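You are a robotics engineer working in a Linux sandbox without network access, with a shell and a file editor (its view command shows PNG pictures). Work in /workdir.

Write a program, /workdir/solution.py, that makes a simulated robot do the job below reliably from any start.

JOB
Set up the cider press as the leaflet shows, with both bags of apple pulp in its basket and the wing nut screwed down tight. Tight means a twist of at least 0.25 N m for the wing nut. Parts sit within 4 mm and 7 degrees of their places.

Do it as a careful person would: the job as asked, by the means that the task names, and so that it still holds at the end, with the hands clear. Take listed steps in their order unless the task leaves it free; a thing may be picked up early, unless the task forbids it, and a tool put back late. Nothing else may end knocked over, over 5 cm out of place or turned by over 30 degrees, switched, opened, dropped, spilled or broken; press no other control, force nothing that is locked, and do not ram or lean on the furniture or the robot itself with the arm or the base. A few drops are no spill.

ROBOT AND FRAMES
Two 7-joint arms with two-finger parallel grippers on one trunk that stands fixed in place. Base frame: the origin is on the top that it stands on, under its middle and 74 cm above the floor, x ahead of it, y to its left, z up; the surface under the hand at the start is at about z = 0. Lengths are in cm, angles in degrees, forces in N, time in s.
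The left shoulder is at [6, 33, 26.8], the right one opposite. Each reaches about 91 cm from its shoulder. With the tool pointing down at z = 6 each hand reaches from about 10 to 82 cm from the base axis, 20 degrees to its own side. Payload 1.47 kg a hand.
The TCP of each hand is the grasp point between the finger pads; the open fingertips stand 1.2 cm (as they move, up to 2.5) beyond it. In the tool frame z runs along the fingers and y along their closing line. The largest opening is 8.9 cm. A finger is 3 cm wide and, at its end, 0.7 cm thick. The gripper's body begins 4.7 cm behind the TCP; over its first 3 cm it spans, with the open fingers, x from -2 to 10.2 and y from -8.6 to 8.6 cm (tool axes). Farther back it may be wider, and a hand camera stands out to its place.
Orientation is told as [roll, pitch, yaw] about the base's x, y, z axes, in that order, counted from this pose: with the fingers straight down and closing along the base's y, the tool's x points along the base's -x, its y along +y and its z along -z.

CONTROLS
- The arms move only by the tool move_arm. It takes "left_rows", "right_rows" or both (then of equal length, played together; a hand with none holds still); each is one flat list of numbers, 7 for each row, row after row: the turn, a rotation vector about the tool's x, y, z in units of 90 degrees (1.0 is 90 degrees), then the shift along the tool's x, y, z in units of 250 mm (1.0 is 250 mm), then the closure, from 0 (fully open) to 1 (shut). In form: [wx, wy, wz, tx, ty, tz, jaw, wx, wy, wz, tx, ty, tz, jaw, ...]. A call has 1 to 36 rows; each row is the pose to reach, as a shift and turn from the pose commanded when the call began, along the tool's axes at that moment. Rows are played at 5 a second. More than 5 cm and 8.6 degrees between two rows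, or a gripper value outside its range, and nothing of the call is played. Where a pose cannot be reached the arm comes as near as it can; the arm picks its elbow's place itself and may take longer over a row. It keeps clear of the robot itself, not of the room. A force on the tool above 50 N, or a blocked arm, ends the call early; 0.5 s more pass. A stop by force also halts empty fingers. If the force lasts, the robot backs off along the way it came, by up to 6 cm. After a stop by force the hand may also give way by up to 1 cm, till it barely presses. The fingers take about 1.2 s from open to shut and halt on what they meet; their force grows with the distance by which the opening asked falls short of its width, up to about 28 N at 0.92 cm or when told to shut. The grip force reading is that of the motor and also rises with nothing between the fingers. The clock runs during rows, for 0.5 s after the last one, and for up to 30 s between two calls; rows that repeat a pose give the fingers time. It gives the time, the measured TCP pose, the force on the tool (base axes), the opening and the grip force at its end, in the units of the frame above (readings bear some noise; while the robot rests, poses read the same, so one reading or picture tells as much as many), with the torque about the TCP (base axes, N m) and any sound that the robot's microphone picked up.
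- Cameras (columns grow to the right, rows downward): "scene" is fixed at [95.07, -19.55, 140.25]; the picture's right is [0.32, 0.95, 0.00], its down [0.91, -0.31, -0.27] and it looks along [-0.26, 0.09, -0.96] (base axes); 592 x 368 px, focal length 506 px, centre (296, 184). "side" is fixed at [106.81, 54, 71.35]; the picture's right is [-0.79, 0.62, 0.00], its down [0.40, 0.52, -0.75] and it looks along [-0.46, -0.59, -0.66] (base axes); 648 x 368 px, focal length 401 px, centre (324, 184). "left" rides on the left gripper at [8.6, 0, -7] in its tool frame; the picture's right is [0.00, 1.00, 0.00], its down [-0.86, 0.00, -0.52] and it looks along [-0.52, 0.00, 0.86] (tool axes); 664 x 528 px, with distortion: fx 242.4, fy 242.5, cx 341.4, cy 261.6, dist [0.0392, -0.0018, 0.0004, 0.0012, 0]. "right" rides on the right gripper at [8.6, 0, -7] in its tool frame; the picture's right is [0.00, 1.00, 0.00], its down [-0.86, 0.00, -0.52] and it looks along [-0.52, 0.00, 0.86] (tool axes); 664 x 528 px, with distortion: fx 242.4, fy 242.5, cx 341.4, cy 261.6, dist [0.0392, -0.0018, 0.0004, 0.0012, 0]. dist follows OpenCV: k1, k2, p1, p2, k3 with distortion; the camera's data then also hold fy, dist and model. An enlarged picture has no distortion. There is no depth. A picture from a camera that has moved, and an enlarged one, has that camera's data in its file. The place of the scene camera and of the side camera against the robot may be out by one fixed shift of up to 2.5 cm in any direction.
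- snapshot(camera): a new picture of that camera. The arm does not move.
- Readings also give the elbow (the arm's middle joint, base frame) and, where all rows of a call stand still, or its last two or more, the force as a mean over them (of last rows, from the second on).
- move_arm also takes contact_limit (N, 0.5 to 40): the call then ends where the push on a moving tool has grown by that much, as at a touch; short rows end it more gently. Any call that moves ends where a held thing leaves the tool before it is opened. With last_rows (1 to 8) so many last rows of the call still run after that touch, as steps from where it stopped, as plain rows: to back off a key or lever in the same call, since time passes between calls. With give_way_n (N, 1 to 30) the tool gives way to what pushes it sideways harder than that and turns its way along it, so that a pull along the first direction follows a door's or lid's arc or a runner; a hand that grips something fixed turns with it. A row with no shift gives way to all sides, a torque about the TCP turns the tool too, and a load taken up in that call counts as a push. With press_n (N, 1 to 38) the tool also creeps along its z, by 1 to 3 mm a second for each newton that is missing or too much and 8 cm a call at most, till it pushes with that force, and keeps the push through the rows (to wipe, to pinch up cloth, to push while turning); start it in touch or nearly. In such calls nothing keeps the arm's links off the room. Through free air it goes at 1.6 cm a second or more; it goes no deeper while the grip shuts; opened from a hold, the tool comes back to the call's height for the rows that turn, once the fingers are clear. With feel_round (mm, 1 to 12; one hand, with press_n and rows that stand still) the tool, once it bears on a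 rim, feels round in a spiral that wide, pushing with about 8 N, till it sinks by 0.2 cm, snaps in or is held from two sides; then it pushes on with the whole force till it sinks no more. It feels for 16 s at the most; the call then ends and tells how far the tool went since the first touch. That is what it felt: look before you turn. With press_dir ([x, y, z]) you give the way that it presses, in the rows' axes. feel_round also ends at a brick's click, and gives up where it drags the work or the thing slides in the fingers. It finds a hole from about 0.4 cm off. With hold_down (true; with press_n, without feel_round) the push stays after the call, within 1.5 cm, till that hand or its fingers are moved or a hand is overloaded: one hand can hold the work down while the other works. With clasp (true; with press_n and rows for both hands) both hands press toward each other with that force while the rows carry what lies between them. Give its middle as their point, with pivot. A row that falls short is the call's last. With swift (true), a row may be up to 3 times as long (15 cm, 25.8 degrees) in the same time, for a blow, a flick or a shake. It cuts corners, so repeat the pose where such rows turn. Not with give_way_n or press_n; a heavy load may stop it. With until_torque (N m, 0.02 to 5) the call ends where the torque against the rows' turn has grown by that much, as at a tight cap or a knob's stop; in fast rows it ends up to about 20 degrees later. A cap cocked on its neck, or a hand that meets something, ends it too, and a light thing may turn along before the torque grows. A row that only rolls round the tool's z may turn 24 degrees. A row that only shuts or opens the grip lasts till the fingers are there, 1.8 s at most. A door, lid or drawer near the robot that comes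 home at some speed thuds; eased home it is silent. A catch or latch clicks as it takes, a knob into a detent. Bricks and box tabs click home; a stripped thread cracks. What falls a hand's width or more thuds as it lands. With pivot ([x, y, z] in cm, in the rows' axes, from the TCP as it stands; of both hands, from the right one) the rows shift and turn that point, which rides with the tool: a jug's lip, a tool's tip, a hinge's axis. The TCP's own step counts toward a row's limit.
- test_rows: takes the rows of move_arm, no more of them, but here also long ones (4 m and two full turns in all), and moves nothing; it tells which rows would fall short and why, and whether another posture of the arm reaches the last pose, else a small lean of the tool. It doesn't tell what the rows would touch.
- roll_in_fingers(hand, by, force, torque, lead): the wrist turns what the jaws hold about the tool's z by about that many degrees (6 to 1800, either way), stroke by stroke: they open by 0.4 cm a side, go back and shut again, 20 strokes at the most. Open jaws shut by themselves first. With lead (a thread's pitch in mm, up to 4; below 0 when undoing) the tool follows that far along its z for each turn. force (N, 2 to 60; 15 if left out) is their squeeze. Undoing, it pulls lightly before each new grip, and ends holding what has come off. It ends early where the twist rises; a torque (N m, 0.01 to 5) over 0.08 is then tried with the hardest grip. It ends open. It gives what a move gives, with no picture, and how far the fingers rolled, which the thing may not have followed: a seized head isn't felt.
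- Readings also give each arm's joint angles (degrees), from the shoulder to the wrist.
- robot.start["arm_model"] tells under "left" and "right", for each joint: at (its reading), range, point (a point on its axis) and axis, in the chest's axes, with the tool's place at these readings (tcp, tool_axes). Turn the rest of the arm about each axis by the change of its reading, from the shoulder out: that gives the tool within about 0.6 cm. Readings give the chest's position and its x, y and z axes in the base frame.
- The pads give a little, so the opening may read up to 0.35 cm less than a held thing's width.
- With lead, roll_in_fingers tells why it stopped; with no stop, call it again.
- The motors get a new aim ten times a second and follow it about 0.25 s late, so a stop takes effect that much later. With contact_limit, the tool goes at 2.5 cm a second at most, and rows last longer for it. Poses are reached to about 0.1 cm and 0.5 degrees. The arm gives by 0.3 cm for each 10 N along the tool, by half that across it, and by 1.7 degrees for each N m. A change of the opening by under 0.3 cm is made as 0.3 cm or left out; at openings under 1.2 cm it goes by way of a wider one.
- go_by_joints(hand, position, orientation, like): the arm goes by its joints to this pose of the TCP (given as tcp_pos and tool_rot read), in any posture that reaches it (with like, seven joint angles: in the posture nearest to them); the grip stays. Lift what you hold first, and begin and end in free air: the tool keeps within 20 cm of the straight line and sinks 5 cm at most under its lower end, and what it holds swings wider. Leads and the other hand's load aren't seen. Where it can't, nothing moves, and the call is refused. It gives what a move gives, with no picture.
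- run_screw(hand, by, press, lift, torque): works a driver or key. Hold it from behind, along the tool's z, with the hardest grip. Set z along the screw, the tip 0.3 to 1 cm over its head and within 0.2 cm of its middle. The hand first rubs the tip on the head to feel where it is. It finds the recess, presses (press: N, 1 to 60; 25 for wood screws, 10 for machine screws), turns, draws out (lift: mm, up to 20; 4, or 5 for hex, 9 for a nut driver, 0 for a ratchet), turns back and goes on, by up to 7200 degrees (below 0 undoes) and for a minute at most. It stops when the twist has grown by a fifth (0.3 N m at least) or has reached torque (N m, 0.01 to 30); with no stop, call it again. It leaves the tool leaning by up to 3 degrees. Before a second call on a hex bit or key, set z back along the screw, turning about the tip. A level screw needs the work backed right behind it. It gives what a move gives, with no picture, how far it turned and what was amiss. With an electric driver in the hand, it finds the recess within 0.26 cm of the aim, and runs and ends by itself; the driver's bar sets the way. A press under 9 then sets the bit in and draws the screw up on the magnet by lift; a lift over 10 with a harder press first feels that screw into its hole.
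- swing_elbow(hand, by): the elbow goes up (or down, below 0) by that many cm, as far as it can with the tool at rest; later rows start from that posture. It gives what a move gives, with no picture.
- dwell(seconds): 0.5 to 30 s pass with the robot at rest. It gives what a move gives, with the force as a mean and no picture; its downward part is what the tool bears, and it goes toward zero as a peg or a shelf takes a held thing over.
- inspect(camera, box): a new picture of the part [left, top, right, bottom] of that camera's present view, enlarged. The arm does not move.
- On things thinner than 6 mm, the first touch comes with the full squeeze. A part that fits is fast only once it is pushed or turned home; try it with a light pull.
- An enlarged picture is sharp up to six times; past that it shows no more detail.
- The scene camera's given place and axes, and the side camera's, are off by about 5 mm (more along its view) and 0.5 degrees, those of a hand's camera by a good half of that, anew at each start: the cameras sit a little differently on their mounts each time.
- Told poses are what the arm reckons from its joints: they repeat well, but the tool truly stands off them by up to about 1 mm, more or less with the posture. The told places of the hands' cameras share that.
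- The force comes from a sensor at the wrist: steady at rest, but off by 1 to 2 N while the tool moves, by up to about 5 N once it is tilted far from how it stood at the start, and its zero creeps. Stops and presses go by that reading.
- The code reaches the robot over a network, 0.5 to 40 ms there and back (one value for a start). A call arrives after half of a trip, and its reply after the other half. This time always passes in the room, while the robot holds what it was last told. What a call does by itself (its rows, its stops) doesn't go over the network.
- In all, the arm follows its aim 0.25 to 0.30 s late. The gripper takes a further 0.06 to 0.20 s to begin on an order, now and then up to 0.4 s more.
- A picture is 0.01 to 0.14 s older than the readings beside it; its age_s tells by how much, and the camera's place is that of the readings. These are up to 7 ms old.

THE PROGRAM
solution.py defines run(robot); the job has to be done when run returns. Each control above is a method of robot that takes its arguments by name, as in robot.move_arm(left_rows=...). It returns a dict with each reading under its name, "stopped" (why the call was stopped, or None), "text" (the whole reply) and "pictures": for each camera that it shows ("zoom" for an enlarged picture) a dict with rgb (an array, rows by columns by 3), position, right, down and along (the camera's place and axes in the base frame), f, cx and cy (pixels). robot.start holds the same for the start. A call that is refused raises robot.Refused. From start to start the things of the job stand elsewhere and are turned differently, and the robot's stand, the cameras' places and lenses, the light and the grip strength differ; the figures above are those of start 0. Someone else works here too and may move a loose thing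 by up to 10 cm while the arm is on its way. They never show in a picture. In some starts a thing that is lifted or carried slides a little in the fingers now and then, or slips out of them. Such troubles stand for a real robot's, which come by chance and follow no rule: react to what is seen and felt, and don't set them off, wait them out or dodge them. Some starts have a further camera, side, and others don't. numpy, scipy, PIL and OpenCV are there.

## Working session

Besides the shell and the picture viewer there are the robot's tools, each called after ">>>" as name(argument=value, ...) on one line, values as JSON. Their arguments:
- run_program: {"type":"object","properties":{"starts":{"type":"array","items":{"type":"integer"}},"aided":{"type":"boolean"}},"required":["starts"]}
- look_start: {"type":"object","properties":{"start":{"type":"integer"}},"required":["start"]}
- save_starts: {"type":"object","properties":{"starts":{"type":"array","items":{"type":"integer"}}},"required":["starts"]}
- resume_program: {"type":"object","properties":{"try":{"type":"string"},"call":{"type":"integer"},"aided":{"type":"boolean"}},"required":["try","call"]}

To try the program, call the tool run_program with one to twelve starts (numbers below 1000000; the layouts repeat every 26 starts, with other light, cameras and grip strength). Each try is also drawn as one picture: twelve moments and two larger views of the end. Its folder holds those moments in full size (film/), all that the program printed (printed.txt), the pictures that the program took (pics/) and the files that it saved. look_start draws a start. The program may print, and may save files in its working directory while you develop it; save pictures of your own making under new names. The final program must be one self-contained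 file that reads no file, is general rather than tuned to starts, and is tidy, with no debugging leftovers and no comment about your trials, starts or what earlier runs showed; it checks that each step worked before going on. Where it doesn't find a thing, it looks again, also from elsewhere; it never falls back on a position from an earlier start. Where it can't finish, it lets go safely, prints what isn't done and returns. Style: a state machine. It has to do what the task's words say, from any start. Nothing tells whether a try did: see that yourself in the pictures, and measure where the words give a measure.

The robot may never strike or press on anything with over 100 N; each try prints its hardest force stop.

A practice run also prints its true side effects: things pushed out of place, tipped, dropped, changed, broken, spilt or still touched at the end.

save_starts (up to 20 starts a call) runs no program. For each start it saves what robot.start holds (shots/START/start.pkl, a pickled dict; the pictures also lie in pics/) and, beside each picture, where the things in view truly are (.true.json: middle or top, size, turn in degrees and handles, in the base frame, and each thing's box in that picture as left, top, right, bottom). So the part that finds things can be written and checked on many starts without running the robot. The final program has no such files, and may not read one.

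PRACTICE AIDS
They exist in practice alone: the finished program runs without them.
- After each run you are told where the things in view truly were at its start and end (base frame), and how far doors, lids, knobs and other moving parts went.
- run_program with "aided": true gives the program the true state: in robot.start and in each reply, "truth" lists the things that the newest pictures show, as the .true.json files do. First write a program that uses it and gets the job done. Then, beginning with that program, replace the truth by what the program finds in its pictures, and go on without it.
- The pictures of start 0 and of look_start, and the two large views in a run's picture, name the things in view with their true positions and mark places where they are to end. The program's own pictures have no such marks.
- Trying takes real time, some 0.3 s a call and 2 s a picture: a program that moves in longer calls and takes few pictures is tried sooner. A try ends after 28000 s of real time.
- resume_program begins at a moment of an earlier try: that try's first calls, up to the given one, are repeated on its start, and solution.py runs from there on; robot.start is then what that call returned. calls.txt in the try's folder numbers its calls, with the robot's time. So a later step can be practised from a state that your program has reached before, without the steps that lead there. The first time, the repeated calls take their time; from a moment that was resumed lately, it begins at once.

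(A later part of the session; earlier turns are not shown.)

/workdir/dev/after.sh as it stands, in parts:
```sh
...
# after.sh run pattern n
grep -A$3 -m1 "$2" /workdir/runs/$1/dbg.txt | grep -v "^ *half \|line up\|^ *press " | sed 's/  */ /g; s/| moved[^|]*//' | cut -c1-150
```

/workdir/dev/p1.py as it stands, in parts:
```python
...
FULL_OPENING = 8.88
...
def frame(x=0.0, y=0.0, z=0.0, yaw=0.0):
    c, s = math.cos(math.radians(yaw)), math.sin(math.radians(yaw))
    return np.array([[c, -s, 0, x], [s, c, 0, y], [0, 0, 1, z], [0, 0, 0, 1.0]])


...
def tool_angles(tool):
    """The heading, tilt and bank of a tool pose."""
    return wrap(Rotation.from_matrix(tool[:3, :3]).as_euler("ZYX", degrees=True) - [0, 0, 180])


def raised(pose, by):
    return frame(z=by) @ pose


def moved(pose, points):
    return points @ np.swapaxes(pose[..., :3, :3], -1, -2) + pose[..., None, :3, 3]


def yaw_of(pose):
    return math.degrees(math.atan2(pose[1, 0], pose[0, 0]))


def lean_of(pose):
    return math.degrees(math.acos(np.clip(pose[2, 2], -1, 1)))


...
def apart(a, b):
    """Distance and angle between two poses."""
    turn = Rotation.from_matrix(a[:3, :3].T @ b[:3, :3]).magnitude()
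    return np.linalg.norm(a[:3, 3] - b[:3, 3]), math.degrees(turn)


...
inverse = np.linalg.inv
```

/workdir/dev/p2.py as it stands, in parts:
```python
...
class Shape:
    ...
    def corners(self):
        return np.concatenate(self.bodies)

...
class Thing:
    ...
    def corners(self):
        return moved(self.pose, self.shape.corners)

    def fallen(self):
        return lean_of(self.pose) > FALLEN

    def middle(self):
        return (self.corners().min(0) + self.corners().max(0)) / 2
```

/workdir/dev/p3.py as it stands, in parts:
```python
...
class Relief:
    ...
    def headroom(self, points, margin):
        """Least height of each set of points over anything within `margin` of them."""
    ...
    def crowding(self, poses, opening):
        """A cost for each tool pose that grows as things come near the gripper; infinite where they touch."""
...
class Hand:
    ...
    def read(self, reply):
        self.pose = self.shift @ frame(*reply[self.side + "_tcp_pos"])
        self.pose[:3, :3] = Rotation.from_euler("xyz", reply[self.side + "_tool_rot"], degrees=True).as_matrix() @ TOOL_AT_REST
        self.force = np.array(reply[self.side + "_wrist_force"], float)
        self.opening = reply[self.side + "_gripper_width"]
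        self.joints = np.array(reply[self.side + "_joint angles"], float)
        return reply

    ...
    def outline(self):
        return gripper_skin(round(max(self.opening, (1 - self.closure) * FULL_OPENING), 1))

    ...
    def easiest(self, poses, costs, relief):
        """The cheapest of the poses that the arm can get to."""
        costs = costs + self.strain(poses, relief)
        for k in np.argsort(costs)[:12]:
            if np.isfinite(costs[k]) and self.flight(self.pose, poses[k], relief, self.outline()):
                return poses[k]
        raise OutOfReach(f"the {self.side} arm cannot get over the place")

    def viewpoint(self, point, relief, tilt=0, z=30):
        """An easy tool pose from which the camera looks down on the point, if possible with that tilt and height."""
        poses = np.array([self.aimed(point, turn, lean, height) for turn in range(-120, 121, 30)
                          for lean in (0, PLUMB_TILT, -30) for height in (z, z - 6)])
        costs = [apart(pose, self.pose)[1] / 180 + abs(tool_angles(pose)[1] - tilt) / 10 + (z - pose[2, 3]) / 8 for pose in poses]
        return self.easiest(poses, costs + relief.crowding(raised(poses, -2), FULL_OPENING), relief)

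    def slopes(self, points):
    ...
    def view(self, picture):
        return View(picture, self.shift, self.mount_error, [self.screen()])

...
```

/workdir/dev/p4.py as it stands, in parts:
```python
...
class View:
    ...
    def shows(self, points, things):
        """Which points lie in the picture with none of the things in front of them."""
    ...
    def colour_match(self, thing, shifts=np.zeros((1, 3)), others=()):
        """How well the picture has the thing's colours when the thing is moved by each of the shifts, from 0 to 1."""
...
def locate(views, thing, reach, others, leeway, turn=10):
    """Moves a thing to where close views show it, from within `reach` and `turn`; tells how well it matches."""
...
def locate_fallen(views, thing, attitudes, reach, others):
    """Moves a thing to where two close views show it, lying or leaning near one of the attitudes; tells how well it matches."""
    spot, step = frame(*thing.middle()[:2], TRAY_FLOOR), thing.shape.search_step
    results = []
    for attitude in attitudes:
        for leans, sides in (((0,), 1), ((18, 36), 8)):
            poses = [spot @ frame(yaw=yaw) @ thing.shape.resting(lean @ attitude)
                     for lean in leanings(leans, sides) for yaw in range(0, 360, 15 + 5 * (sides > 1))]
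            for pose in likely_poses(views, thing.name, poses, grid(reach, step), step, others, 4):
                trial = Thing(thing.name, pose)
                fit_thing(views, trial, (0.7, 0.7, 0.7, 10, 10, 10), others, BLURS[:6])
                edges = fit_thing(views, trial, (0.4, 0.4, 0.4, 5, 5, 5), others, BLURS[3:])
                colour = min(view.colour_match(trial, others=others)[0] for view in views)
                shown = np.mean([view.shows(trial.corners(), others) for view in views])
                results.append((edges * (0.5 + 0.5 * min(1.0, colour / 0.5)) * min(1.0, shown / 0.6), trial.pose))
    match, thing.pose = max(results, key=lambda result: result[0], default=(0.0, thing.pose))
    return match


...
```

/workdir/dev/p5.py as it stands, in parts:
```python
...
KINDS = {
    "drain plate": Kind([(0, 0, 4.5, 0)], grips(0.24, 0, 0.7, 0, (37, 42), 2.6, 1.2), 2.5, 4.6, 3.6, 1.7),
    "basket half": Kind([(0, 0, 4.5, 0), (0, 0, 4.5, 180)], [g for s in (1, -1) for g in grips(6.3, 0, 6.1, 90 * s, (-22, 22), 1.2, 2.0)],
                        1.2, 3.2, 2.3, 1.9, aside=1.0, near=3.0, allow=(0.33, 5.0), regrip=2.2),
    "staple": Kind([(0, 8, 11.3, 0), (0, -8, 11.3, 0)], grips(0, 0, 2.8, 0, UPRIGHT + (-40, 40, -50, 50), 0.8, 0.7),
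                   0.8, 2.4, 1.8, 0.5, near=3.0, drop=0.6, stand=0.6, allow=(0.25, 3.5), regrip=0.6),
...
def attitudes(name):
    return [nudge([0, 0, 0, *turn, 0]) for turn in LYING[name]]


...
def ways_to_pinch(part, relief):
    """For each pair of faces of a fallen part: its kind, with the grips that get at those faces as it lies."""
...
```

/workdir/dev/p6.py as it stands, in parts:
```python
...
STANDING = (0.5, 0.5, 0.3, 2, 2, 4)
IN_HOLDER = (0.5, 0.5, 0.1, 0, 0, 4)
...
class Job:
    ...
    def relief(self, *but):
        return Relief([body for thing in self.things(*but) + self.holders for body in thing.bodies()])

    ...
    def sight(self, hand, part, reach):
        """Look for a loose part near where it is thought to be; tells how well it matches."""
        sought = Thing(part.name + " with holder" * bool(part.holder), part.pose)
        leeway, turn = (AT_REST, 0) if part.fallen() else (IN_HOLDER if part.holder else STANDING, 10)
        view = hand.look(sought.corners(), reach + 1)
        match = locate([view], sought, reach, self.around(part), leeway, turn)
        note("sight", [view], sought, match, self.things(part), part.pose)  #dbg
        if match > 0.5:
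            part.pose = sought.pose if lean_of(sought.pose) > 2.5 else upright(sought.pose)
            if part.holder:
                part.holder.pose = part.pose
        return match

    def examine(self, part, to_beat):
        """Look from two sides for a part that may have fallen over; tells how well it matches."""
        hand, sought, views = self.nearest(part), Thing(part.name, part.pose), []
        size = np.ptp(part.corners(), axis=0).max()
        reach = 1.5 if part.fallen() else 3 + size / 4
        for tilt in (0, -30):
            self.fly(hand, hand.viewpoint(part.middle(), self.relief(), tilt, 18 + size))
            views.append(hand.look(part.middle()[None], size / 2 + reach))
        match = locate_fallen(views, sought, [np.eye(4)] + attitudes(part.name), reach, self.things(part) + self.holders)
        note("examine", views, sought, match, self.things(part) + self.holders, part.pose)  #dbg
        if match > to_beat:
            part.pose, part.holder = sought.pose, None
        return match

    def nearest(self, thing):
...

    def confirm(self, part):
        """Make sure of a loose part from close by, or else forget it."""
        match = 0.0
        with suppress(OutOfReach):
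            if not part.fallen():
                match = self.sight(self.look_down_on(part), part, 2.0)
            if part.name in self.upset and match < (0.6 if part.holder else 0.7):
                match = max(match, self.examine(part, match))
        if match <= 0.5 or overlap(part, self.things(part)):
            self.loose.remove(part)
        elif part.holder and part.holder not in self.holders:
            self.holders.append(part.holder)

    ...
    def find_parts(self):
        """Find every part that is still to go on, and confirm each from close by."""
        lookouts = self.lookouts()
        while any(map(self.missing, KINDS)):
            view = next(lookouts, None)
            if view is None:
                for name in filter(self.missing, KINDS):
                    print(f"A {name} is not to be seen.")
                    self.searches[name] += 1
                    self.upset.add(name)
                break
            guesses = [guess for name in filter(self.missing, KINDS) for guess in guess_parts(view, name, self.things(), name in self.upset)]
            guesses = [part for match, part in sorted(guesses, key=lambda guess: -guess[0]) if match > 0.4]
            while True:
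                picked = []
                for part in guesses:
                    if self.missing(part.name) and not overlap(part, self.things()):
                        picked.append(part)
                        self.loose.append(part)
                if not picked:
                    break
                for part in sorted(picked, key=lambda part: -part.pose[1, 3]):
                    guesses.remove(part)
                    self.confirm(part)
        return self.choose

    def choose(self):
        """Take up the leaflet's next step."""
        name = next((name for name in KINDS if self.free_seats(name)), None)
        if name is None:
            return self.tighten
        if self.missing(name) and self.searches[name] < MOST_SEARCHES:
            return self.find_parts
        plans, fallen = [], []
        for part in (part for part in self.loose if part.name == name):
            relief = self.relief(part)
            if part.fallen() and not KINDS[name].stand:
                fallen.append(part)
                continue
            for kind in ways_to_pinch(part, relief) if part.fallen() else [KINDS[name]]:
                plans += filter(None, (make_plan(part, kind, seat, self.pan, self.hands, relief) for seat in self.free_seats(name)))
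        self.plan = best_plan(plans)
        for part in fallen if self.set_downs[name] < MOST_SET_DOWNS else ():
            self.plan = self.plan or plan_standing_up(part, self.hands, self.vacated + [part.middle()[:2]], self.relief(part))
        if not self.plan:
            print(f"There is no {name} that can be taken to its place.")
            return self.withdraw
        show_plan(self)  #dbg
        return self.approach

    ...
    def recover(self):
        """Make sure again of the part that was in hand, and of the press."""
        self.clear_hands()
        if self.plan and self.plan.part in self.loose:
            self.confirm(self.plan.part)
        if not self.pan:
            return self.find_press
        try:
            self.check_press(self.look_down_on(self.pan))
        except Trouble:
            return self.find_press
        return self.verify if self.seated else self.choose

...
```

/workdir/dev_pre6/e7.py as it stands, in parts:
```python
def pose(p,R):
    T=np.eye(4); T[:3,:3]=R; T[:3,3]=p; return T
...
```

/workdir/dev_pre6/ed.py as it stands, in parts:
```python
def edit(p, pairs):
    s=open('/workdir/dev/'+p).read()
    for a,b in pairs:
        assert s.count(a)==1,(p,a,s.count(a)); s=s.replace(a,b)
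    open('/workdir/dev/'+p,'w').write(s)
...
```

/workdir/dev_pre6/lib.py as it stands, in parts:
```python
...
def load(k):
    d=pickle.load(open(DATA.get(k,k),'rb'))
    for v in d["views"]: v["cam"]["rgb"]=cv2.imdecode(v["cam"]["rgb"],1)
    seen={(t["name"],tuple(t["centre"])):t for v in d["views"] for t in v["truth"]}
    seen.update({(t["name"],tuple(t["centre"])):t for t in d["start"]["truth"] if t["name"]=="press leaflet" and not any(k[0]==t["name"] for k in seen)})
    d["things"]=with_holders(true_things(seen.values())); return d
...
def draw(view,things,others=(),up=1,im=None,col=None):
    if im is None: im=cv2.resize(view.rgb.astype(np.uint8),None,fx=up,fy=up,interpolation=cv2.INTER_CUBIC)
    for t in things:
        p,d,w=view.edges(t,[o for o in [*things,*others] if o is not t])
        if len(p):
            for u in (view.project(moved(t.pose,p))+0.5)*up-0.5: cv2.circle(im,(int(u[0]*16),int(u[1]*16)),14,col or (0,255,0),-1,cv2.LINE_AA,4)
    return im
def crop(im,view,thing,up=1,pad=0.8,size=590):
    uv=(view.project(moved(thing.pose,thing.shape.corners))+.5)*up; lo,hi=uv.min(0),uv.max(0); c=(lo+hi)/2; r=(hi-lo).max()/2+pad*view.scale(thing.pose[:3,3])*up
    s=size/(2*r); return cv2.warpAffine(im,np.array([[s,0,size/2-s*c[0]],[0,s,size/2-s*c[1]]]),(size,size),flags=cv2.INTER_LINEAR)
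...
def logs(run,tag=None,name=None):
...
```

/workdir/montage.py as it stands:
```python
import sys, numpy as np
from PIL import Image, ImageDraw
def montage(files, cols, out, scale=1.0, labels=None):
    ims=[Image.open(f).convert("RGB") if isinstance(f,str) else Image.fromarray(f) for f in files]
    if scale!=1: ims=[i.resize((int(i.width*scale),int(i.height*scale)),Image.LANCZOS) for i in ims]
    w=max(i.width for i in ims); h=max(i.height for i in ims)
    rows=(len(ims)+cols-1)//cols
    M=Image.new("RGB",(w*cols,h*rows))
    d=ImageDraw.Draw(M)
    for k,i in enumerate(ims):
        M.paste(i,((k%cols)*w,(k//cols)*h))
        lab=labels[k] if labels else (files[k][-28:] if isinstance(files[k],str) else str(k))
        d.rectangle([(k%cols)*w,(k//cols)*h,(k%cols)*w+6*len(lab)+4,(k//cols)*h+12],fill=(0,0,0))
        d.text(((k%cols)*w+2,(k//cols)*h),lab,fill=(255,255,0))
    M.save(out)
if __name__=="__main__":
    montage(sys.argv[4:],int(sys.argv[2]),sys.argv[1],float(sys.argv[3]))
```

```bash
cd /workdir && f() { grep -v "^ *half \|line up\|^ *press \|spindle\|verify\|\] choose" runs/$1/dbg.txt | sed 's/  */ /g; s/| moved[^|]*//; s/, cpu [0-9]*//' | awk '/SABOTAGE/{f=1} f' | cut -c1-150; }; f 041_start130 | head -8; f 041_start130 | grep -B5 -A1 "SETBACK find" ; f 041_start130 | grep -c examine; f 041_start130 | grep "examine.* m 0\.[4-9]" | head -5; echo =====; f 041_start133 | head -42 | grep -v "\] "; echo =====;  f 041_start134 | grep -v "\] " | tail -32 | grep -v "lower\|load"
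```

```text
 SABOTAGE staple
 SETBACK grasp the staple has slipped out
[303 s, call 191] recover
 sight staple with hol m 0.44 | err -0.76 -5.25 0.39 y-38.9 tilt 143/0
 examine staple m 0.39 | err 0.70 -0.30 0.69 y 2.3 tilt 143/17
[331 s, call 202] find_parts
 examine staple m 0.21 | err -1.88 -29.08 0.75 y-38.1 tilt 143/34
 examine staple m 0.20 | err -1.19 -29.64 0.86 y-39.0 tilt 143/34
 sight staple with hol m 0.09 | err -12.59 -49.69 0.40 y 55.5 tilt 143/0
 examine staple m 0.36 | err -8.91 -47.02 4.88 y 14.1 tilt 143/140
 examine staple m 0.20 | err -11.87 -53.10 0.50 y-30.2 tilt 143/33
 examine staple m 0.21 | err -13.10 -52.31 0.56 y-29.9 tilt 143/36
 ! move_arm stopped in row 8 (right hand): the force on the tool passed its limit at 50 N (the reading
 SETBACK find_parts the right arm was stopped: stopped in row 8 (right hand): the force on the tool passed its limit at 50 N (the readings are from af
[1864 s, call 785] recover
77
 examine staple m 0.46 | err -8.48 -46.46 4.31 y 19.6 tilt 143/174
 examine staple m 0.48 | err 0.00 1.16 3.86 y -0.7 tilt 143/146
 examine staple m 0.42 | err -4.33 -21.15 4.85 y-38.7 tilt 143/178
 examine staple m 0.43 | err -4.35 -21.16 4.81 y-38.5 tilt 143/178
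 examine staple m 0.43 | err -20.71 -55.42 4.30 y 66.5 tilt 143/173
=====
 SABOTAGE staple
 SETBACK grasp the staple has slipped out
 sight staple m 0.20 | err 0.22 2.17 1.70 y-79.9 tilt 90/0
 examine staple m 0.86 | err -1.96 -0.26 2.02 y-80.8 tilt 90/86
 sight staple with hol m 0.91 | err -0.02 0.08 -0.01 y -0.7 tilt 0/0
 sight staple with hol m 0.94 | err -0.02 0.12 -0.01 y -0.8 tilt 0/0
 width 0.82
 weight staple 0.6
 load staple m 0.78 | err -0.01 0.07 0.07 y 0.2 tilt 0/2
 thumb 3.0 0.08 [-0.1 0. 0.6]
 FIX staple 1.04
 sight staple m 0.89 | err -1.97 -0.16 2.04 y-83.8 tilt 90/85
 sight staple m 0.84 | err -2.02 -0.04 2.04 y-87.8 tilt 90/85
 width 3.6
 weight staple 0.8
 load staple m 0.80 | err 0.02 -0.64 -0.04 y 0.2 tilt 5/9
 load staple m 0.82 | err -0.05 -0.33 -0.11 y 0.2 tilt 5/0
 load staple m 0.77 | err 0.02 -0.28 -0.12 y 0.4 tilt 5/0
 load staple m 0.79 | err -0.07 -0.25 -0.12 y 0.3 tilt 5/0
 load staple m 0.78 | err -0.02 -0.25 -0.11 y 0.4 tilt 5/0
 load staple m 0.77 | err -0.01 -0.28 -0.11 y 0.3 tilt 4/0
 load staple m 0.76 | err -0.10 -0.21 -0.09 y -0.0 tilt 5/1
=====
 SABOTAGE staple
 SETBACK grasp the staple has slipped out
 sight staple with hol m 0.37 | err -0.09 -7.08 0.00 y 0.3 tilt 0/0
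 examine staple m 0.41 | err -0.11 -7.36 3.87 y 0.4 tilt 0/167
 examine staple m 0.80 | err -0.07 -1.97 1.97 y -1.3 tilt 90/89
 sight staple m 0.85 | err -0.09 -1.95 1.99 y -1.4 tilt 90/89
 sight staple m 0.85 | err -0.07 -1.88 2.05 y -1.3 tilt 90/89
 width 3.59
 weight staple 0.3
 thumb 3.0 0.09 [ 1. 0.4 -2. ]
 FIX staple 1.03
 sight staple with hol m 0.64 | err -0.19 -0.03 -0.01 y 0.9 tilt 0/0
 sight staple with hol m 0.72 | err -0.09 -0.07 0.00 y 0.3 tilt 0/0
 width 0.81
 SABOTAGE staple
 SETBACK grasp the staple has slipped out
 sight staple m 0.21 | err -2.27 -0.57 1.70 y 61.6 tilt 90/0
 examine staple m 0.81 | err -1.00 -1.76 2.05 y-27.4 tilt 90/90
```

```bash
cd /workdir && grep -n -i "force" runs/041_start130/calls.txt | cut -c1-200 | head -3; awk -F'[ .:]' 'NR>=776 && NR<=784' runs/041_start130/calls.txt | cut -c1-170; cat > /tmp/a.py <<'EOF'
exec(open('/workdir/dev/lib.py').read())
L=logs("041_start130",("examine","sight"))
for e in L[-3:]: print(e["tag"],e["time"],e["before"][:3,3],[v.screens[0][0][:3,3] for v in e["views"]],[tool_angles(v.screens[0][0]) for v in e["views"]])
ims=[]
for e in [e for e in L if e["tag"]=="examine" and e["true"] is not None and np.linalg.norm(e["true"].middle()[:2]-Thing("staple",e["before"]).middle()[:2])<7][:3]:
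    print(e["match"],lean_of(e["after"]),[V.shows(e["thing"].corners(),e["others"]).mean() for V in e["views"]],[V.colour_match(e["thing"],others=e["others"])[0] for V in e["views"]])
    for V in e["views"]: ims.append(crop(draw(V,[e["thing"]],e["others"],1),V,e["thing"],1,2.5,210))
cv2.imwrite('v/st1.png',np.concatenate(ims,1)[...,::-1])
EOF
python /tmp/a.py; ls runs/041_start130/film | head -20
```

```text
776 1837.5 s inspect
777 1837.6 s inspect
778 1837.6 s inspect
779 1837.6 s inspect
780 1856.2 s move_arm
781 1857.0 s move_arm
782 1858.1 s go_by_joints
783 1861.2 s move_arm
784 1861.2 s inspect
examine 1825.3 [47.17  9.85  4.55] [array([45.59,  6.9 , 22.12]), array([42.7 ,  1.7 , 22.19])] [array([60.6, -0.1, -0.4]), array([ 60.7, -30. ,   0.1])]
sight 1879.8 [ 62.61 -43.76   0.6 ] [array([ 62.66, -43.81,  12.76])] [array([-3.9,  0.1,  0.3])]
sight 1883.8 [ 62.56 -43.76   0.6 ] [array([ 62.57, -43.76,   5.87])] [array([-4.4,  0.1, -0.2])]
0.38849150923960957 17.492576146283085 [np.float64(1.0), np.float64(1.0)] [np.float64(0.3363560675287602), np.float64(0.9287889325586428)]
0.4807616480313846 146.33001833550182 [np.float64(1.0), np.float64(1.0)] [np.float64(0.11807266972198928), np.float64(0.26329556263339265)]
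0.6340469773821233 22.301492941981174 [np.float64(0.734375), np.float64(0.578125)] [np.float64(0.5), np.float64(0.5)]
00_0s.png
01_43s.png
02_127s.png
03_181s.png
04_280s.png
05_401s.png
06_660s.png
07_922s.png
08_1169s.png
09_1379s.png
10_1712s.png
11_1916s.png
```

View /workdir/v/st1.png

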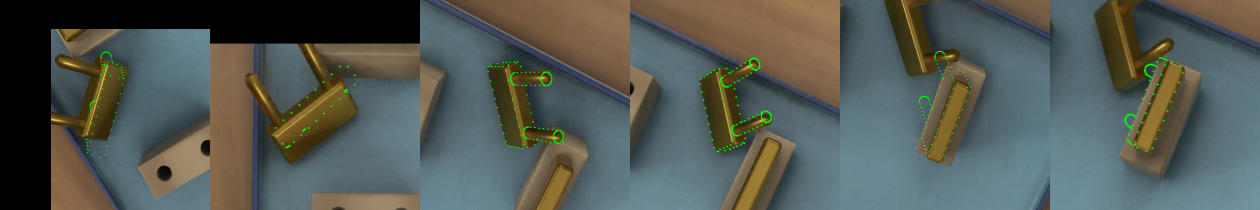

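```bash
cd /workdir && ls runs/041_start130/pics | tail -14 | tr '\n' ' '; cat > /tmp/a.py <<'EOF'
exec(open('/workdir/dev/lib.py').read())
import json
fs=sorted(glob.glob('runs/041_start130/pics/*.json'))
fs=[f for f in fs if 'true' not in f]
for f in fs[-16:]:
    j=json.load(open(f)); print(os.path.basename(f),j.get("time_s"),j["position"],np.round(j["along"],2))
EOF
python /tmp/a.py; sed -n 785,790p runs/041_start130/calls.txt; grep -A12 "SETBACK find_parts" runs/041_start130/dbg.txt | cut -c1-130 | grep -v "^ *half "
```

```text
850_zoom.json 850_zoom.png 853_zoom.json 853_zoom.png 856_zoom.json 856_zoom.png 860_zoom.json 860_zoom.png 861_zoom.json 861_zoom.png 862_zoom.json 862_zoom.png 873_zoom.json 873_zoom.png 833_zoom.json None [49.12, 2.72, 52.94] [-0.23  0.16 -0.96]
834_zoom.json None [49.12, 2.73, 52.94] [-0.23  0.16 -0.96]
835_zoom.json None [49.12, 2.73, 52.94] [-0.23  0.16 -0.96]
836_zoom.json None [49.12, 2.73, 52.95] [-0.23  0.16 -0.96]
837_zoom.json None [49.12, 2.73, 52.95] [-0.23  0.16 -0.96]
838_zoom.json None [49.12, 2.73, 52.95] [-0.23  0.16 -0.96]
839_zoom.json None [49.12, 2.73, 52.95] [-0.23  0.16 -0.96]
844_zoom.json None [59.61, -16.19, 30.11] [-0.2   0.48 -0.86]
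848_zoom.json None [54.59, -8.62, 36.84] [-0.01  0.52 -0.86]
850_zoom.json None [53.05, -3.44, 45.93] [-0.15  0.23 -0.96]
853_zoom.json None [71.29, -44.39, 19.69] [-0.52  0.04 -0.86]
856_zoom.json None [71.21, -44.34, 12.82] [-0.52  0.04 -0.85]
860_zoom.json None [61.49, 4.93, 28.92] [-0.52 -0.01 -0.86]
861_zoom.json None [36.22, 47.7, 53.03] [ 0.27 -0.77 -0.58]
862_zoom.json None [61.49, 4.91, 28.91] [-0.52 -0.01 -0.86]
873_zoom.json None [53.22, -3.4, 45.91] [-0.28 -0.01 -0.96]
785 1863.6 s move_arm
786 1866.9 s move_arm
787 1870.3 s move_arm
788 1870.3 s inspect
789 1872.9 s move_arm
790 1872.9 s inspect
      SETBACK find_parts the right arm was stopped: stopped in row 8 (right hand): the force on the tool passed its limit at 50 N 
[1864 s, call 785, cpu 1155] recover
    press   pan             m 0.68 | moved -0.04 -0.01  0.00 y -0.0 t 0.0 | err  0.02 -0.06  0.00 y  0.4 tilt 0/0
[1870 s, call 788, cpu 1155] verify
    press   pan             m 0.74 | moved  0.01 -0.00  0.00 y  0.0 t 0.0 | err  0.03 -0.06  0.00 y  0.5 tilt 0/0
      spindle 0.91 [-0.   -0.01]
    verify  basket half     m 0.64 | moved  0.14 -0.17  0.00 y -1.0 t 0.0 | err  0.09  0.02 -0.00 y  0.5 tilt 0/0 | TRUE  0.04 -0.
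    verify  basket half     m 0.62 | moved -0.22  0.07  0.00 y -1.1 t 0.0 | err  0.14 -0.12 -0.00 y  0.4 tilt 0/0 | TRUE -0.34  0.
[1873 s, call 790, cpu 1156] choose
```

```bash
cd /workdir && cat > /tmp/e.py <<'EOF'
exec(open('dev/ed.py').read())
edit('p3.py',[("""        return self.easiest(poses, costs + relief.crowding(raised(poses, -2), FULL_OPENING), relief)
""","""        return self.easiest(poses, np.where(relief.headroom(moved(poses, self.outline()), 2.0) > 3, costs, np.inf), relief)
""")])
edit('p4.py',[("""                colour = min(view.colour_match(trial, others=others)[0] for view in views)
""","""                colour = max(view.colour_match(trial, others=others)[0] for view in views)
"""),("edges * (0.5 + 0.5 * min(1.0, colour / 0.5)) * min(1.0, shown / 0.6)","edges * (0.6 + 0.4 * min(1.0, colour / 0.4)) * min(1.0, shown / 0.8)")])
edit('p6.py',[
("(IN_HOLDER if part.holder else STANDING, 10)","(IN_HOLDER if part.holder else STANDING, 25)"),
("""    def examine(self, part, to_beat):""","""    def examine(self, part, reach, to_beat):"""),
("""        reach = 1.5 if part.fallen() else 3 + size / 4
""",""),
("""    def confirm(self, part):
        \"\"\"Make sure of a loose part from close by, or else forget it.\"\"\"
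""","""    def confirm(self, part, let_fall=False):
        \"\"\"Make sure of a loose part from close by, or else forget it.\"\"\"
"""),
("""            if part.name in self.upset and match < (0.6 if part.holder else 0.7):
                match = max(match, self.examine(part, match))
""","""            if (let_fall or part.fallen() or part.name in self.upset and match > 0.3) and match < (0.6 if part.holder else 0.7):
                match = max(match, self.examine(part, 7.0 if let_fall else 2.5, match))
"""),
("""        if match > to_beat:
            part.pose, part.holder = sought.pose, None
        return match
""","""        if match > to_beat:
            part.pose, part.holder = sought.pose, None
        return match
"""),
("""            if part.fallen() and not KINDS[name].stand:
                fallen.append(part)
                continue
            for kind in ways_to_pinch(part, relief) if part.fallen() else [KINDS[name]]:
""","""            fallen += [part] * part.fallen()
            for kind in [KINDS[name]] if not part.fallen() else ways_to_pinch(part, relief) if KINDS[name].stand else ():
"""),
("""        self.confirm(part)
        return self.choose

    def carry""","""        self.confirm(part, let_fall=True)
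        return self.choose

    def carry"""),
("            self.confirm(self.plan.part)\n","            self.confirm(self.plan.part, let_fall=self.plan.part.name in self.upset)\n"),
])
EOF
python /tmp/e.py; cat > /tmp/a.py <<'EOF'
exec(open('/workdir/dev/lib.py').read())
for run in ("041_start130","041_start133","041_start134"):
  L=logs(run,("examine",)); n=0
  for e in L:
    name=e["name"]; near=e["true"] is not None and np.linalg.norm(e["true"].middle()[:2]-Thing(name,e["before"]).middle()[:2])<7
    if not near and (e["match"]<0.42 or n>3): continue
    n+=not near
    t=Thing(name,e["before"]); t0=time.time(); m=locate_fallen(e["views"],t,[np.eye(4)]+attitudes(name),7 if near else 2.5,e["others"])
    print(run,name,"near" if near else "far ","was %.2f now %.2f"%(e["match"],m),(t.middle()-e["true"].middle())[:2],"lean %.0f"%lean_of(t.pose),e["true"].tilt,"%.0fs"%(time.time()-t0),flush=True)
EOF
timeout 560 python /tmp/a.py
```

```text
041_start130 staple near was 0.39 now 0.78 [-0.23  0.12] lean 146 143 9s
041_start130 staple far  was 0.46 now 0.31 [-17.08  45.03] lean 142 143 10s
041_start130 staple near was 0.48 now 0.42 [-0.53  0.79] lean 177 143 11s
041_start130 staple far  was 0.43 now 0.32 [-8.22 19.88] lean 178 143 9s
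041_start130 staple far  was 0.43 now 0.32 [-18.59  54.6 ] lean 3 143 9s
041_start130 staple far  was 0.44 now 0.31 [-18.55  32.71] lean 177 143 9s
041_start130 staple near was 0.63 now 0.50 [0.36 0.49] lean 22 0 9s
041_start130 staple near was 0.63 now 0.51 [3.13 2.27] lean 5 0 9s
041_start133 staple near was 0.86 now 0.86 [-0.04  0.1 ] lean 86 90 10s
041_start133 staple near was 0.87 now 0.87 [0.02 0.1 ] lean 85 90 10s
041_start134 basket half near was 0.52 now 0.57 [-2.41  0.2 ] lean 180 180 61sTraceback (most recent call last):
  File "/tmp/a.py", line 9, in <module>
    print(run,name,"near" if near else "far ","was %.2f now %.2f"%(e["match"],m),(t.middle()-e["true"].middle())[:2],"lean %.0f"%lean_of(t.pose),e["true"].tilt,"%.0fs"%(time.time()-t0),flush=True)
                                                                                             ^^^^^^^^^^^^^^^^
AttributeError: 'NoneType' object has no attribute 'middle'
```

```bash
cd /workdir && sed -i 's/grid(reach, step), step, others, 4):/grid(reach, step), step, others, 6):/' dev/p4.py && ./build.sh final && python dev/names.py && ./build.sh dev && rm -rf dev_042 && cp -r dev dev_042
```

```text
1935 ../solution.py
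undefined: []
unused: []
longest line 154
2048 ../solution.py
```

>>> run_program(starts=[13,14,15,16,17,18])

```text
start 13: the program ran to its end; ended at 1656 s after 1120 calls; force stops 0; side effects: none; picture: runs/042_start13/film.png
truly, at the start (base frame, cm): press pan middle [54.4, 6.4, 11.1], turned 91.0 degrees; drain plate middle [39.1, -15.7, 1.6], turned 90.0 degrees; basket half middle [38.1, -31.3, 5.4], turned 90.0 degrees; lock staple middle [59.3, -35.2, 2.7], turned 90.0 degrees; apple pulp bag middle [35.3, 22.5, 3.5], turned 103.0 degrees; half-moon plate middle [44.1, 43.0, 1.8], turned 90.0 degrees; press block middle [55.1, -18.7, 1.7], turned 90.0 degrees; basket half middle [48.6, -31.4, 5.4], turned 90.0 degrees; lock staple middle [59.3, -28.2, 2.7], turned 90.0 degrees; apple pulp bag middle [54.1, 27.0, 3.9], turned 90.0 degrees; half-moon plate middle [53.1, 43.0, 1.8], turned 90.0 degrees; press block middle [55.1, -12.7, 1.7], turned 90.0 degrees; thrust plate middle [64.8, 25.5, 1.4], turned 90.0 degrees; brass washer middle [64.8, 34.5, 1.4], turned 90.0 degrees; wing nut middle [64.5, 44.5, 2.0], turned 90.0 degrees; press leaflet middle [16.9, -0.5, 13.3], turned 91.0 degrees
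truly, at the end (base frame, cm): press pan middle [54.5, 6.3, 11.1], turned 92.0 degrees; drain plate middle [54.1, 6.4, 5.7], turned 147.0 degrees; basket half middle [57.6, 6.4, 9.5], turned -89.0 degrees; lock staple middle [54.2, -1.7, 13.4], turned 91.0 degrees; apple pulp bag middle [50.9, 6.2, 8.6], turned 89.0 degrees; half-moon plate middle [50.9, 6.0, 13.5], turned 93.0 degrees; press block middle [53.9, 8.6, 16.2], turned 91.0 degrees; basket half middle [50.4, 6.2, 9.5], turned 91.0 degrees; lock staple middle [53.8, 14.3, 13.4], turned 91.0 degrees; apple pulp bag middle [56.8, 6.4, 8.6], turned -85.0 degrees; half-moon plate middle [57.0, 6.2, 13.5], turned -88.0 degrees; press block middle [54.1, 3.8, 16.2], turned 92.0 degrees; thrust plate middle [53.9, 6.2, 18.5], turned 92.0 degrees; brass washer middle [54.0, 6.3, 19.7], turned 91.0 degrees; wing nut middle [54.0, 6.3, 21.5], turned -4.0 degrees
Setback in 'place': the drain plate does not go down to its place.
Setback in 'grasp': the drain plate is not where it was.
Setback in 'place': the basket half does not go down to its place.
Setback in 'place': the basket half does not go down to its place.
Setback in 'place': the basket half does not go down to its place.
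The press is set up and the wing nut is tight.

start 14: the program ran to its end; ended at 996 s after 535 calls; force stops 0; side effects: none; picture: runs/042_start14/film.png
truly, at the start (base frame, cm): press pan middle [50.1, 7.3, 11.1], turned -89.0 degrees; drain plate middle [43.5, -13.6, 1.6], turned 93.0 degrees; basket half middle [43.3, -29.3, 5.4], turned 93.0 degrees; lock staple middle [64.7, -32.0, 2.7], turned 93.0 degrees; apple pulp bag middle [44.9, 26.9, 3.9], turned 88.0 degrees; half-moon plate middle [44.9, 42.9, 1.8], turned 88.0 degrees; press block middle [59.6, -15.7, 1.7], turned 93.0 degrees; basket half middle [53.8, -28.7, 5.4], turned 93.0 degrees; lock staple middle [64.3, -25.0, 2.7], turned 93.0 degrees; apple pulp bag middle [54.4, 26.7, 3.9], turned 88.0 degrees; half-moon plate middle [53.9, 42.7, 1.8], turned 88.0 degrees; press block middle [59.3, -9.7, 1.7], turned 93.0 degrees; thrust plate middle [65.1, 24.9, 1.4], turned 88.0 degrees; brass washer middle [65.4, 33.9, 1.4], turned 88.0 degrees; wing nut middle [65.4, 43.9, 2.0], turned 88.0 degrees; press leaflet middle [19.0, -2.8, 13.3], turned 96.0 degrees
truly, at the end (base frame, cm): press pan middle [50.1, 7.3, 11.1], turned -89.0 degrees; drain plate middle [50.6, 7.2, 5.7], turned 139.0 degrees; basket half middle [47.0, 7.3, 9.5], turned 91.0 degrees; lock staple middle [50.7, -0.7, 13.4], turned 90.0 degrees; apple pulp bag middle [53.6, 7.4, 8.6], turned -89.0 degrees; half-moon plate middle [47.6, 7.4, 13.5], turned 91.0 degrees; press block middle [50.7, 5.0, 16.2], turned 90.0 degrees; basket half middle [54.1, 7.4, 9.5], turned -89.0 degrees; lock staple middle [50.3, 15.3, 13.4], turned 92.0 degrees; apple pulp bag middle [47.6, 7.2, 8.6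], turned 91.0 degrees; half-moon plate middle [53.6, 7.4, 13.5], turned -89.0 degrees; press block middle [50.5, 9.7, 16.2], turned 91.0 degrees; thrust plate middle [50.6, 7.4, 18.5], turned -60.0 degrees; brass washer middle [50.6, 7.2, 19.7], turned 91.0 degrees; wing nut middle [50.6, 7.3, 21.5], turned -4.0 degrees
The press is set up and the wing nut is tight.

start 15: the program ran to its end; ended at 918 s after 503 calls; force stops 0; side effects: none; picture: runs/042_start15/film.png
truly, at the start (base frame, cm): press pan middle [52.5, -3.0, 11.1], turned 90.0 degrees; drain plate middle [41.3, -26.1, 1.6], turned 97.0 degrees; basket half middle [42.2, -41.8, 5.4], turned 97.0 degrees; lock staple middle [63.7, -43.0, 2.7], turned 97.0 degrees; apple pulp bag middle [35.6, 23.7, 3.5], turned 84.0 degrees; half-moon plate middle [44.1, 33.0, 1.8], turned 90.0 degrees; press block middle [57.6, -27.1, 1.7], turned 97.0 degrees; basket half middle [52.7, -40.5, 5.4], turned 97.0 degrees; lock staple middle [62.9, -36.1, 2.7], turned 97.0 degrees; apple pulp bag middle [51.3, 16.1, 3.9], turned 140.0 degrees; half-moon plate middle [53.1, 33.0, 1.8], turned 90.0 degrees; press block middle [56.8, -21.2, 1.7], turned 97.0 degrees; thrust plate middle [64.8, 15.5, 1.4], turned 90.0 degrees; brass washer middle [64.8, 24.5, 1.4], turned 90.0 degrees; wing nut middle [64.5, 34.5, 2.0], turned 90.0 degrees; press leaflet middle [19.4, -2.8, 13.3], turned 93.0 degrees
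truly, at the end (base frame, cm): press pan middle [52.5, -3.0, 11.1], turned 90.0 degrees; drain plate middle [51.9, -3.0, 5.7], turned 97.0 degrees; basket half middle [48.5, -3.0, 9.5], turned 90.0 degrees; lock staple middle [52.1, -11.1, 13.4], turned 90.0 degrees; apple pulp bag middle [49.1, -3.1, 8.6], turned 90.0 degrees; half-moon plate middle [49.1, -3.1, 13.5], turned 90.0 degrees; press block middle [51.9, -0.6, 16.2], turned 90.0 degrees; basket half middle [55.6, -3.1, 9.5], turned -89.0 degrees; lock staple middle [52.0, 4.9, 13.4], turned 89.0 degrees; apple pulp bag middle [54.7, -3.0, 8.6], turned -90.0 degrees; half-moon plate middle [55.1, -3.1, 13.5], turned -90.0 degrees; press block middle [52.0, -5.4, 16.2], turned 90.0 degrees; thrust plate middle [52.0, -3.1, 18.5], turned 90.0 degrees; brass washer middle [52.0, -3.1, 19.7], turned 90.0 degrees; wing nut middle [52.0, -3.0, 21.5], turned -2.0 degrees
The press is set up and the wing nut is tight.

start 16: the program ran to its end; ended at 1099 s after 579 calls; force stops 0; side effects: none; picture: runs/042_start16/film.png
truly, at the start (base frame, cm): press pan middle [50.7, 6.3, 11.1], turned 89.0 degrees; drain plate middle [46.2, -13.0, 1.6], turned 81.0 degrees; basket half middle [35.3, -26.2, 5.3], turned 22.0 degrees; lock staple middle [63.2, -35.3, 2.7], turned 81.0 degrees; apple pulp bag middle [28.1, 36.9, 3.5], turned -111.0 degrees; half-moon plate middle [43.4, 45.3, 1.8], turned -92.0 degrees; press block middle [61.5, -18.3, 1.7], turned 81.0 degrees; basket half middle [53.2, -29.9, 5.4], turned 81.0 degrees; lock staple middle [64.3, -28.4, 2.7], turned 81.0 degrees; apple pulp bag middle [54.1, 27.0, 3.9], turned 90.0 degrees; half-moon plate middle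 [53.1, 43.0, 1.8], turned 90.0 degrees; press block middle [62.4, -12.4, 1.7], turned 81.0 degrees; thrust plate middle [64.8, 25.5, 1.4], turned 90.0 degrees; brass washer middle [64.8, 34.5, 1.4], turned 90.0 degrees; wing nut middle [64.5, 44.5, 2.0], turned 90.0 degrees; press leaflet middle [20.1, 4.1, 13.3], turned 97.0 degrees
truly, at the end (base frame, cm): press pan middle [50.7, 6.3, 11.1], turned 89.0 degrees; drain plate middle [50.3, 6.3, 5.7], turned 128.0 degrees; basket half middle [53.8, 6.3, 9.5], turned -91.0 degrees; lock staple middle [50.3, 14.3, 13.4], turned 89.0 degrees; apple pulp bag middle [53.3, 6.3, 8.6], turned -90.0 degrees; half-moon plate middle [53.2, 6.3, 13.5], turned -90.0 degrees; press block middle [50.3, 8.7, 16.2], turned 89.0 degrees; basket half middle [46.7, 6.4, 9.5], turned 89.0 degrees; lock staple middle [50.2, -1.7, 13.4], turned 88.0 degrees; apple pulp bag middle [47.3, 6.3, 8.6], turned 89.0 degrees; half-moon plate middle [47.2, 6.3, 13.5], turned 90.0 degrees; press block middle [50.2, 3.9, 16.2], turned 89.0 degrees; thrust plate middle [50.2, 6.3, 18.5], turned 89.0 degrees; brass washer middle [50.2, 6.3, 19.7], turned 90.0 degrees; wing nut middle [50.2, 6.3, 21.5], turned -6.0 degrees
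Setback in 'grasp': the block is not where it was.
The press is set up and the wing nut is tight.

start 17: the program ran to its end; ended at 953 s after 532 calls; force stops 0; side effects: none; picture: runs/042_start17/film.png
truly, at the start (base frame, cm): press pan middle [49.3, 6.7, 11.1], turned 92.0 degrees; drain plate middle [47.4, -16.1, 1.6], turned 93.0 degrees; basket half middle [47.3, -31.8, 5.4], turned 93.0 degrees; lock staple middle [68.7, -34.4, 2.7], turned 93.0 degrees; apple pulp bag middle [30.5, 39.9, 3.5], turned -119.0 degrees; half-moon plate middle [44.1, 43.0, 1.8], turned 90.0 degrees; press block middle [63.6, -18.2, 1.7], turned 93.0 degrees; basket half middle [57.8, -31.2, 5.4], turned 93.0 degrees; lock staple middle [68.3, -27.4, 2.7], turned 93.0 degrees; apple pulp bag middle [54.1, 27.0, 3.9], turned 90.0 degrees; half-moon plate middle [57.1, 41.2, 1.8], turned -103.0 degrees; press block middle [63.3, -12.2, 1.7], turned 93.0 degrees; thrust plate middle [64.8, 25.5, 1.4], turned 90.0 degrees; brass washer middle [64.8, 34.5, 1.4], turned 90.0 degrees; wing nut middle [64.5, 44.5, 2.0], turned 90.0 degrees; yellow t-shirt middle [39.0, -55.2, 2.2], its own corners (two of the hem, then the upper outer ends) [[36.7, -50.1, 0.3], [39.6, -55.6, 0.2], [32.8, -58.4, 0.1], [50.5, -50.8, 0.2]], the middle of its top edge [42.5, -59.7, 0.2], 22% lying open
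truly, at the end (base frame, cm): press pan middle [49.4, 6.7, 11.1], turned 92.0 degrees; drain plate middle [48.9, 6.6, 5.7], turned 99.0 degrees; basket half middle [45.3, 6.6, 9.5], turned 92.0 degrees; lock staple middle [49.2, -1.3, 13.4], turned 92.0 degrees; apple pulp bag middle [51.7, 6.9, 8.6], turned -85.0 degrees; half-moon plate middle [45.9, 6.4, 13.5], turned 93.0 degrees; press block middle [48.7, 9.0, 16.2], turned 92.0 degrees; basket half middle [52.4, 6.9, 9.5], turned -87.0 degrees; lock staple middle [48.5, 14.6, 13.4], turned 93.0 degrees; apple pulp bag middle [45.8, 6.4, 8.6], turned 91.0 degrees; half-moon plate middle [51.7, 6.7, 13.5], turned -88.0 degrees; press block middle [49.0, 4.3, 16.2], turned 92.0 degrees; thrust plate middle [48.9, 6.5, 18.5], turned 93.0 degrees; brass washer middle [48.9, 6.6, 19.7], turned 93.0 degrees; wing nut middle [48.9, 6.6, 21.5], turned -3.0 degrees
The press is set up and the wing nut is tight.

start 18: the program ran to its end; ended at 1006 s after 552 calls; force stops 0; side effects: none; picture: runs/042_start18/film.png
truly, at the start (base frame, cm): press pan middle [54.3, 7.0, 11.1], turned 86.0 degrees; drain plate middle [45.5, -15.0, 1.6], turned 92.0 degrees; basket half middle [40.2, -32.7, 5.3], turned -179.0 degrees; lock staple middle [66.4, -33.8, 2.7], turned 92.0 degrees; apple pulp bag middle [35.0, 31.4, 3.5], turned 83.0 degrees; half-moon plate middle [44.1, 43.0, 1.8], turned 90.0 degrees; press block middle [61.6, -17.5, 1.7], turned 92.0 degrees; basket half middle [55.5, -30.4, 5.4], turned 92.0 degrees; lock staple middle [66.1, -26.8, 2.7], turned 92.0 degrees; apple pulp bag middle [54.1, 27.0, 3.9], turned 90.0 degrees; half-moon plate middle [54.9, 45.0, 1.8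], turned -156.0 degrees; press block middle [61.4, -11.5, 1.7], turned 92.0 degrees; thrust plate middle [64.8, 25.5, 1.4], turned 90.0 degrees; brass washer middle [64.8, 34.5, 1.4], turned 90.0 degrees; wing nut middle [64.5, 44.5, 2.0], turned 90.0 degrees; press leaflet middle [17.2, 0.4, 13.3], turned 90.0 degrees
truly, at the end (base frame, cm): press pan middle [54.3, 7.0, 11.1], turned 86.0 degrees; drain plate middle [54.0, 7.0, 5.7], turned 92.0 degrees; basket half middle [57.4, 6.6, 9.5], turned -94.0 degrees; lock staple middle [54.5, 14.9, 13.4], turned 84.0 degrees; apple pulp bag middle [50.7, 7.2, 8.6], turned 86.0 degrees; half-moon plate middle [50.9, 7.2, 13.5], turned 86.0 degrees; press block middle [54.0, 9.4, 16.2], turned 86.0 degrees; basket half middle [50.3, 7.1, 9.5], turned 86.0 degrees; lock staple middle [53.2, -1.0, 13.4], turned 86.0 degrees; apple pulp bag middle [56.7, 6.7, 8.6], turned -95.0 degrees; half-moon plate middle [56.5, 6.8, 13.5], turned -93.0 degrees; press block middle [53.7, 4.7, 16.2], turned 86.0 degrees; thrust plate middle [53.9, 7.0, 18.5], turned 86.0 degrees; brass washer middle [53.8, 7.1, 19.7], turned 86.0 degrees; wing nut middle [53.8, 7.1, 21.5], turned -9.0 degrees
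The press is set up and the wing nut is tight.
```

```bash
cd /workdir; ls runs/042_start13; grep -v "^ *half \|line up\|\] choose" runs/042_start13/dbg.txt | sed 's/  */ /g; s/, cpu [0-9]*//' | awk '/calibrate/{f=1} f' | grep -v "sight" | cut -c1-130 | head -52
```

```text
calls.txt
dbg.txt
film
film.png
log.pkl
pics
printed.txt
solution.py
[9 s, call 14] calibrate
 cal pan m 0.82
 cal pan m 0.45
[53 s, call 41] find_parts
 PLAN drain plate right cost 2.8 at [ 38.56 -15.94 0.56] take [89.94 37. 0. ] put [136.54 37. 0. ] (0, 0, 4.5, 0) w 2.5 side 1.0
[110 s, call 73] approach
 PLAN drain plate right cost 2.7 at [ 39.13 -15.04 0.79] take [104.94 37. 0. ] put [136.54 37. 0. ] (0, 0, 4.5, 0) w 2.5 side 1.0
[120 s, call 76] approach
[122 s, call 78] grasp
 width 2.43
 weight drain plate 2.2
[129 s, call 83] carry
 press pan m 0.59 | moved -0.10 0.17 0.00 y 0.2 t 0.0
 load drain plate m 0.62 | moved 0.12 0.03 0.04 y 0.0 t 0.2
[134 s, call 89] place
 lower 16.6 [0. 0.] True left 16.62 [-2.3 0.9 -2.3]
 lower 1.5 [0. 0.] True left 16.00 [-1.5 1.2 -2.3]
 load drain plate m 0.68 | moved 0.01 0.02 0.02 y 0.0 t 0.9
 lower 1.5 [0.17 0. ] True left 16.29 [-1.9 0.4 -2.1]
 load drain plate m 0.72 | moved -0.02 0.16 0.04 y 0.0 t 2.2
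 lower 1.5 [0. 0.17] True left 16.36 [-2.3 0.8 -1.9]
 load drain plate m 0.73 | moved -0.00 0.01 -0.01 y 0.0 t 0.7
 lower 1.5 [-0.17 0. ] True left 15.02 [-1.2 0.8 -2.1]
 load drain plate m 0.77 | moved 0.02 -0.01 -0.01 y 0.0 t 0.3
 lower 1.5 [-0. -0.17] True left 10.93 [-0.1 3.4 -2.7]
 load drain plate m 0.76 | moved -0.01 0.01 0.01 y 0.0 t 0.2
 lower 1.5 [0.29 0.16] True left 8.25 [-3.2 2.5 -2. ]
 load drain plate m 0.80 | moved -0.01 0.00 0.00 y 0.0 t 0.2
 lower 1.5 [0. 0.33] True left 8.46 [-4.6 0. -1.6]
 load drain plate m 0.81 | moved -0.00 -0.01 -0.01 y 0.0 t 0.6
 lower 1.5 [-0.29 0.16] True left 3.97 [-1. 0.7 -2.2]
 load drain plate m 0.84 | moved 0.01 -0.00 -0.02 y 0.0 t 0.1
 lower 1.5 [-0.29 -0.17] True left 2.93 [ 1.1 2.4 -2.3]
 load drain plate m 0.80 | moved 0.02 -0.00 0.00 y 0.0 t 0.0
 lower 1.5 [-0. -0.33] True left 2.94 [-0.2 1.6 -2.7]
 load drain plate m 0.78 | moved 0.04 0.03 -0.03 y 0.0 t 0.1
 lower 1.5 [ 0.29 -0.17] True left 3.48 [ 0.4 3.5 -2.6]
 load drain plate m 0.79 | moved 0.01 -0.00 0.01 y 0.0 t 0.1
 SETBACK place the drain plate does not go down to its place
[194 s, call 157] recover
 press pan m 0.82 | moved 0.01 -0.30 0.00 y -0.1 t 0.0
 PLAN drain plate right cost 2.9 at [ 38.86 -16.04 0.82] take [89.86 37. 0. ] put [166.66 37. 0. ] (0, 0, 4.5, 0) w 2.5 side 1.0
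[226 s, call 172] approach
 PLAN drain plate right cost 2.9 at [ 38.98 -15.2 0.83] take [104.81 37. 0. ] put [166.66 37. 0. ] (0, 0, 4.5, 0) w 2.5 side 1.0
[238 s, call 177] approach
[240 s, call 179] grasp
 SETBACK grasp the drain plate is not where it was
[246 s, call 184] recover
 press pan m 0.82 | moved -0.01 0.02 0.00 y -0.0 t 0.0
[264 s, call 192] find_parts
 PLAN drain plate right cost 2.8 at [ 43.12 -17.28 0.52] take [135.04 37. 0. ] put [166.63 37. 0. ] (0, 0, 4.5, 0) w 2.5 side 1.0
[267 s, call 204] approach
```

```bash
cd /workdir && cat > /tmp/a.py <<'EOF'
exec(open('/workdir/dev/lib.py').read())
L=logs("042_start13",("cal","pan")); P=[e for e in L if e["tag"]=="pan"][0]; A,B=[e for e in L if e["tag"]=="cal"]
print("afar",P["after"][:3,3],P["match"],"left",A["after"][:3,3],yaw_of(A["after"]),"right",B["after"][:3,3],yaw_of(B["after"]))
print("mount err",[(inverse(e["views"][0].told)@e["views"][0].pose)[:3,3] for e in (A,B)],[apart(e["views"][0].told,e["views"][0].pose)[1] for e in (A,B)])
ims=[]
for V in B["views"]:
    im=draw(V,[B["thing"]],[],1,col=(255,255,0)); V.pose=V.told; rim=Thing("pan rim",frame(*P["after"][:3,3])); m=locate([V],rim,3.5,[],(0.3,0.3,0.3,0,0,0)); print("%.2f"%m,rim.pose[:3,3],V.pose[:3,3])
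    im=draw(V,[rim],[],1,im); ims.append(cv2.resize(im,(400,318)))
cv2.imwrite('v/st1.png',np.concatenate([np.concatenate(ims[:3],1),np.concatenate((ims[3:]+ims)[:3],1)])[...,::-1])
EOF
python /tmp/a.py; grep -h " cal " runs/042_*/dbg.txt | awk '{printf "%s ",$4}'
```

```text
afar [53.17  5.39  0.  ] 0.717172107442327 left [53.71  6.54  0.  ] 1.539265231340652 right [53.87  6.44  0.  ] 2.2336329089214373
mount err [array([-0.02, -0.04,  0.33]), array([-0.18,  0.06,  0.33])] [0.31556323066188896, 0.3951958538429878]
0.85 [53.86  6.16  0.68] [54.6   0.51 37.88]
0.46 [53.88  6.13  0.06] [53.14  5.44 39.  ]
0.54 [54.24  6.14 -0.1 ] [50.98 16.45 39.91]
0.51 [53.59  6.76 -0.05] [63.55  0.93 39.96]
0.53 [53.91  6.37  0.01] [53.06  5.41 38.97]
0.49 [53.7   6.36 -0.04] [48.57  8.03 37.78]
0.82 0.45 0.84 0.82 0.81 0.79 0.79 0.82 0.81 0.83 0.83 0.81 
```

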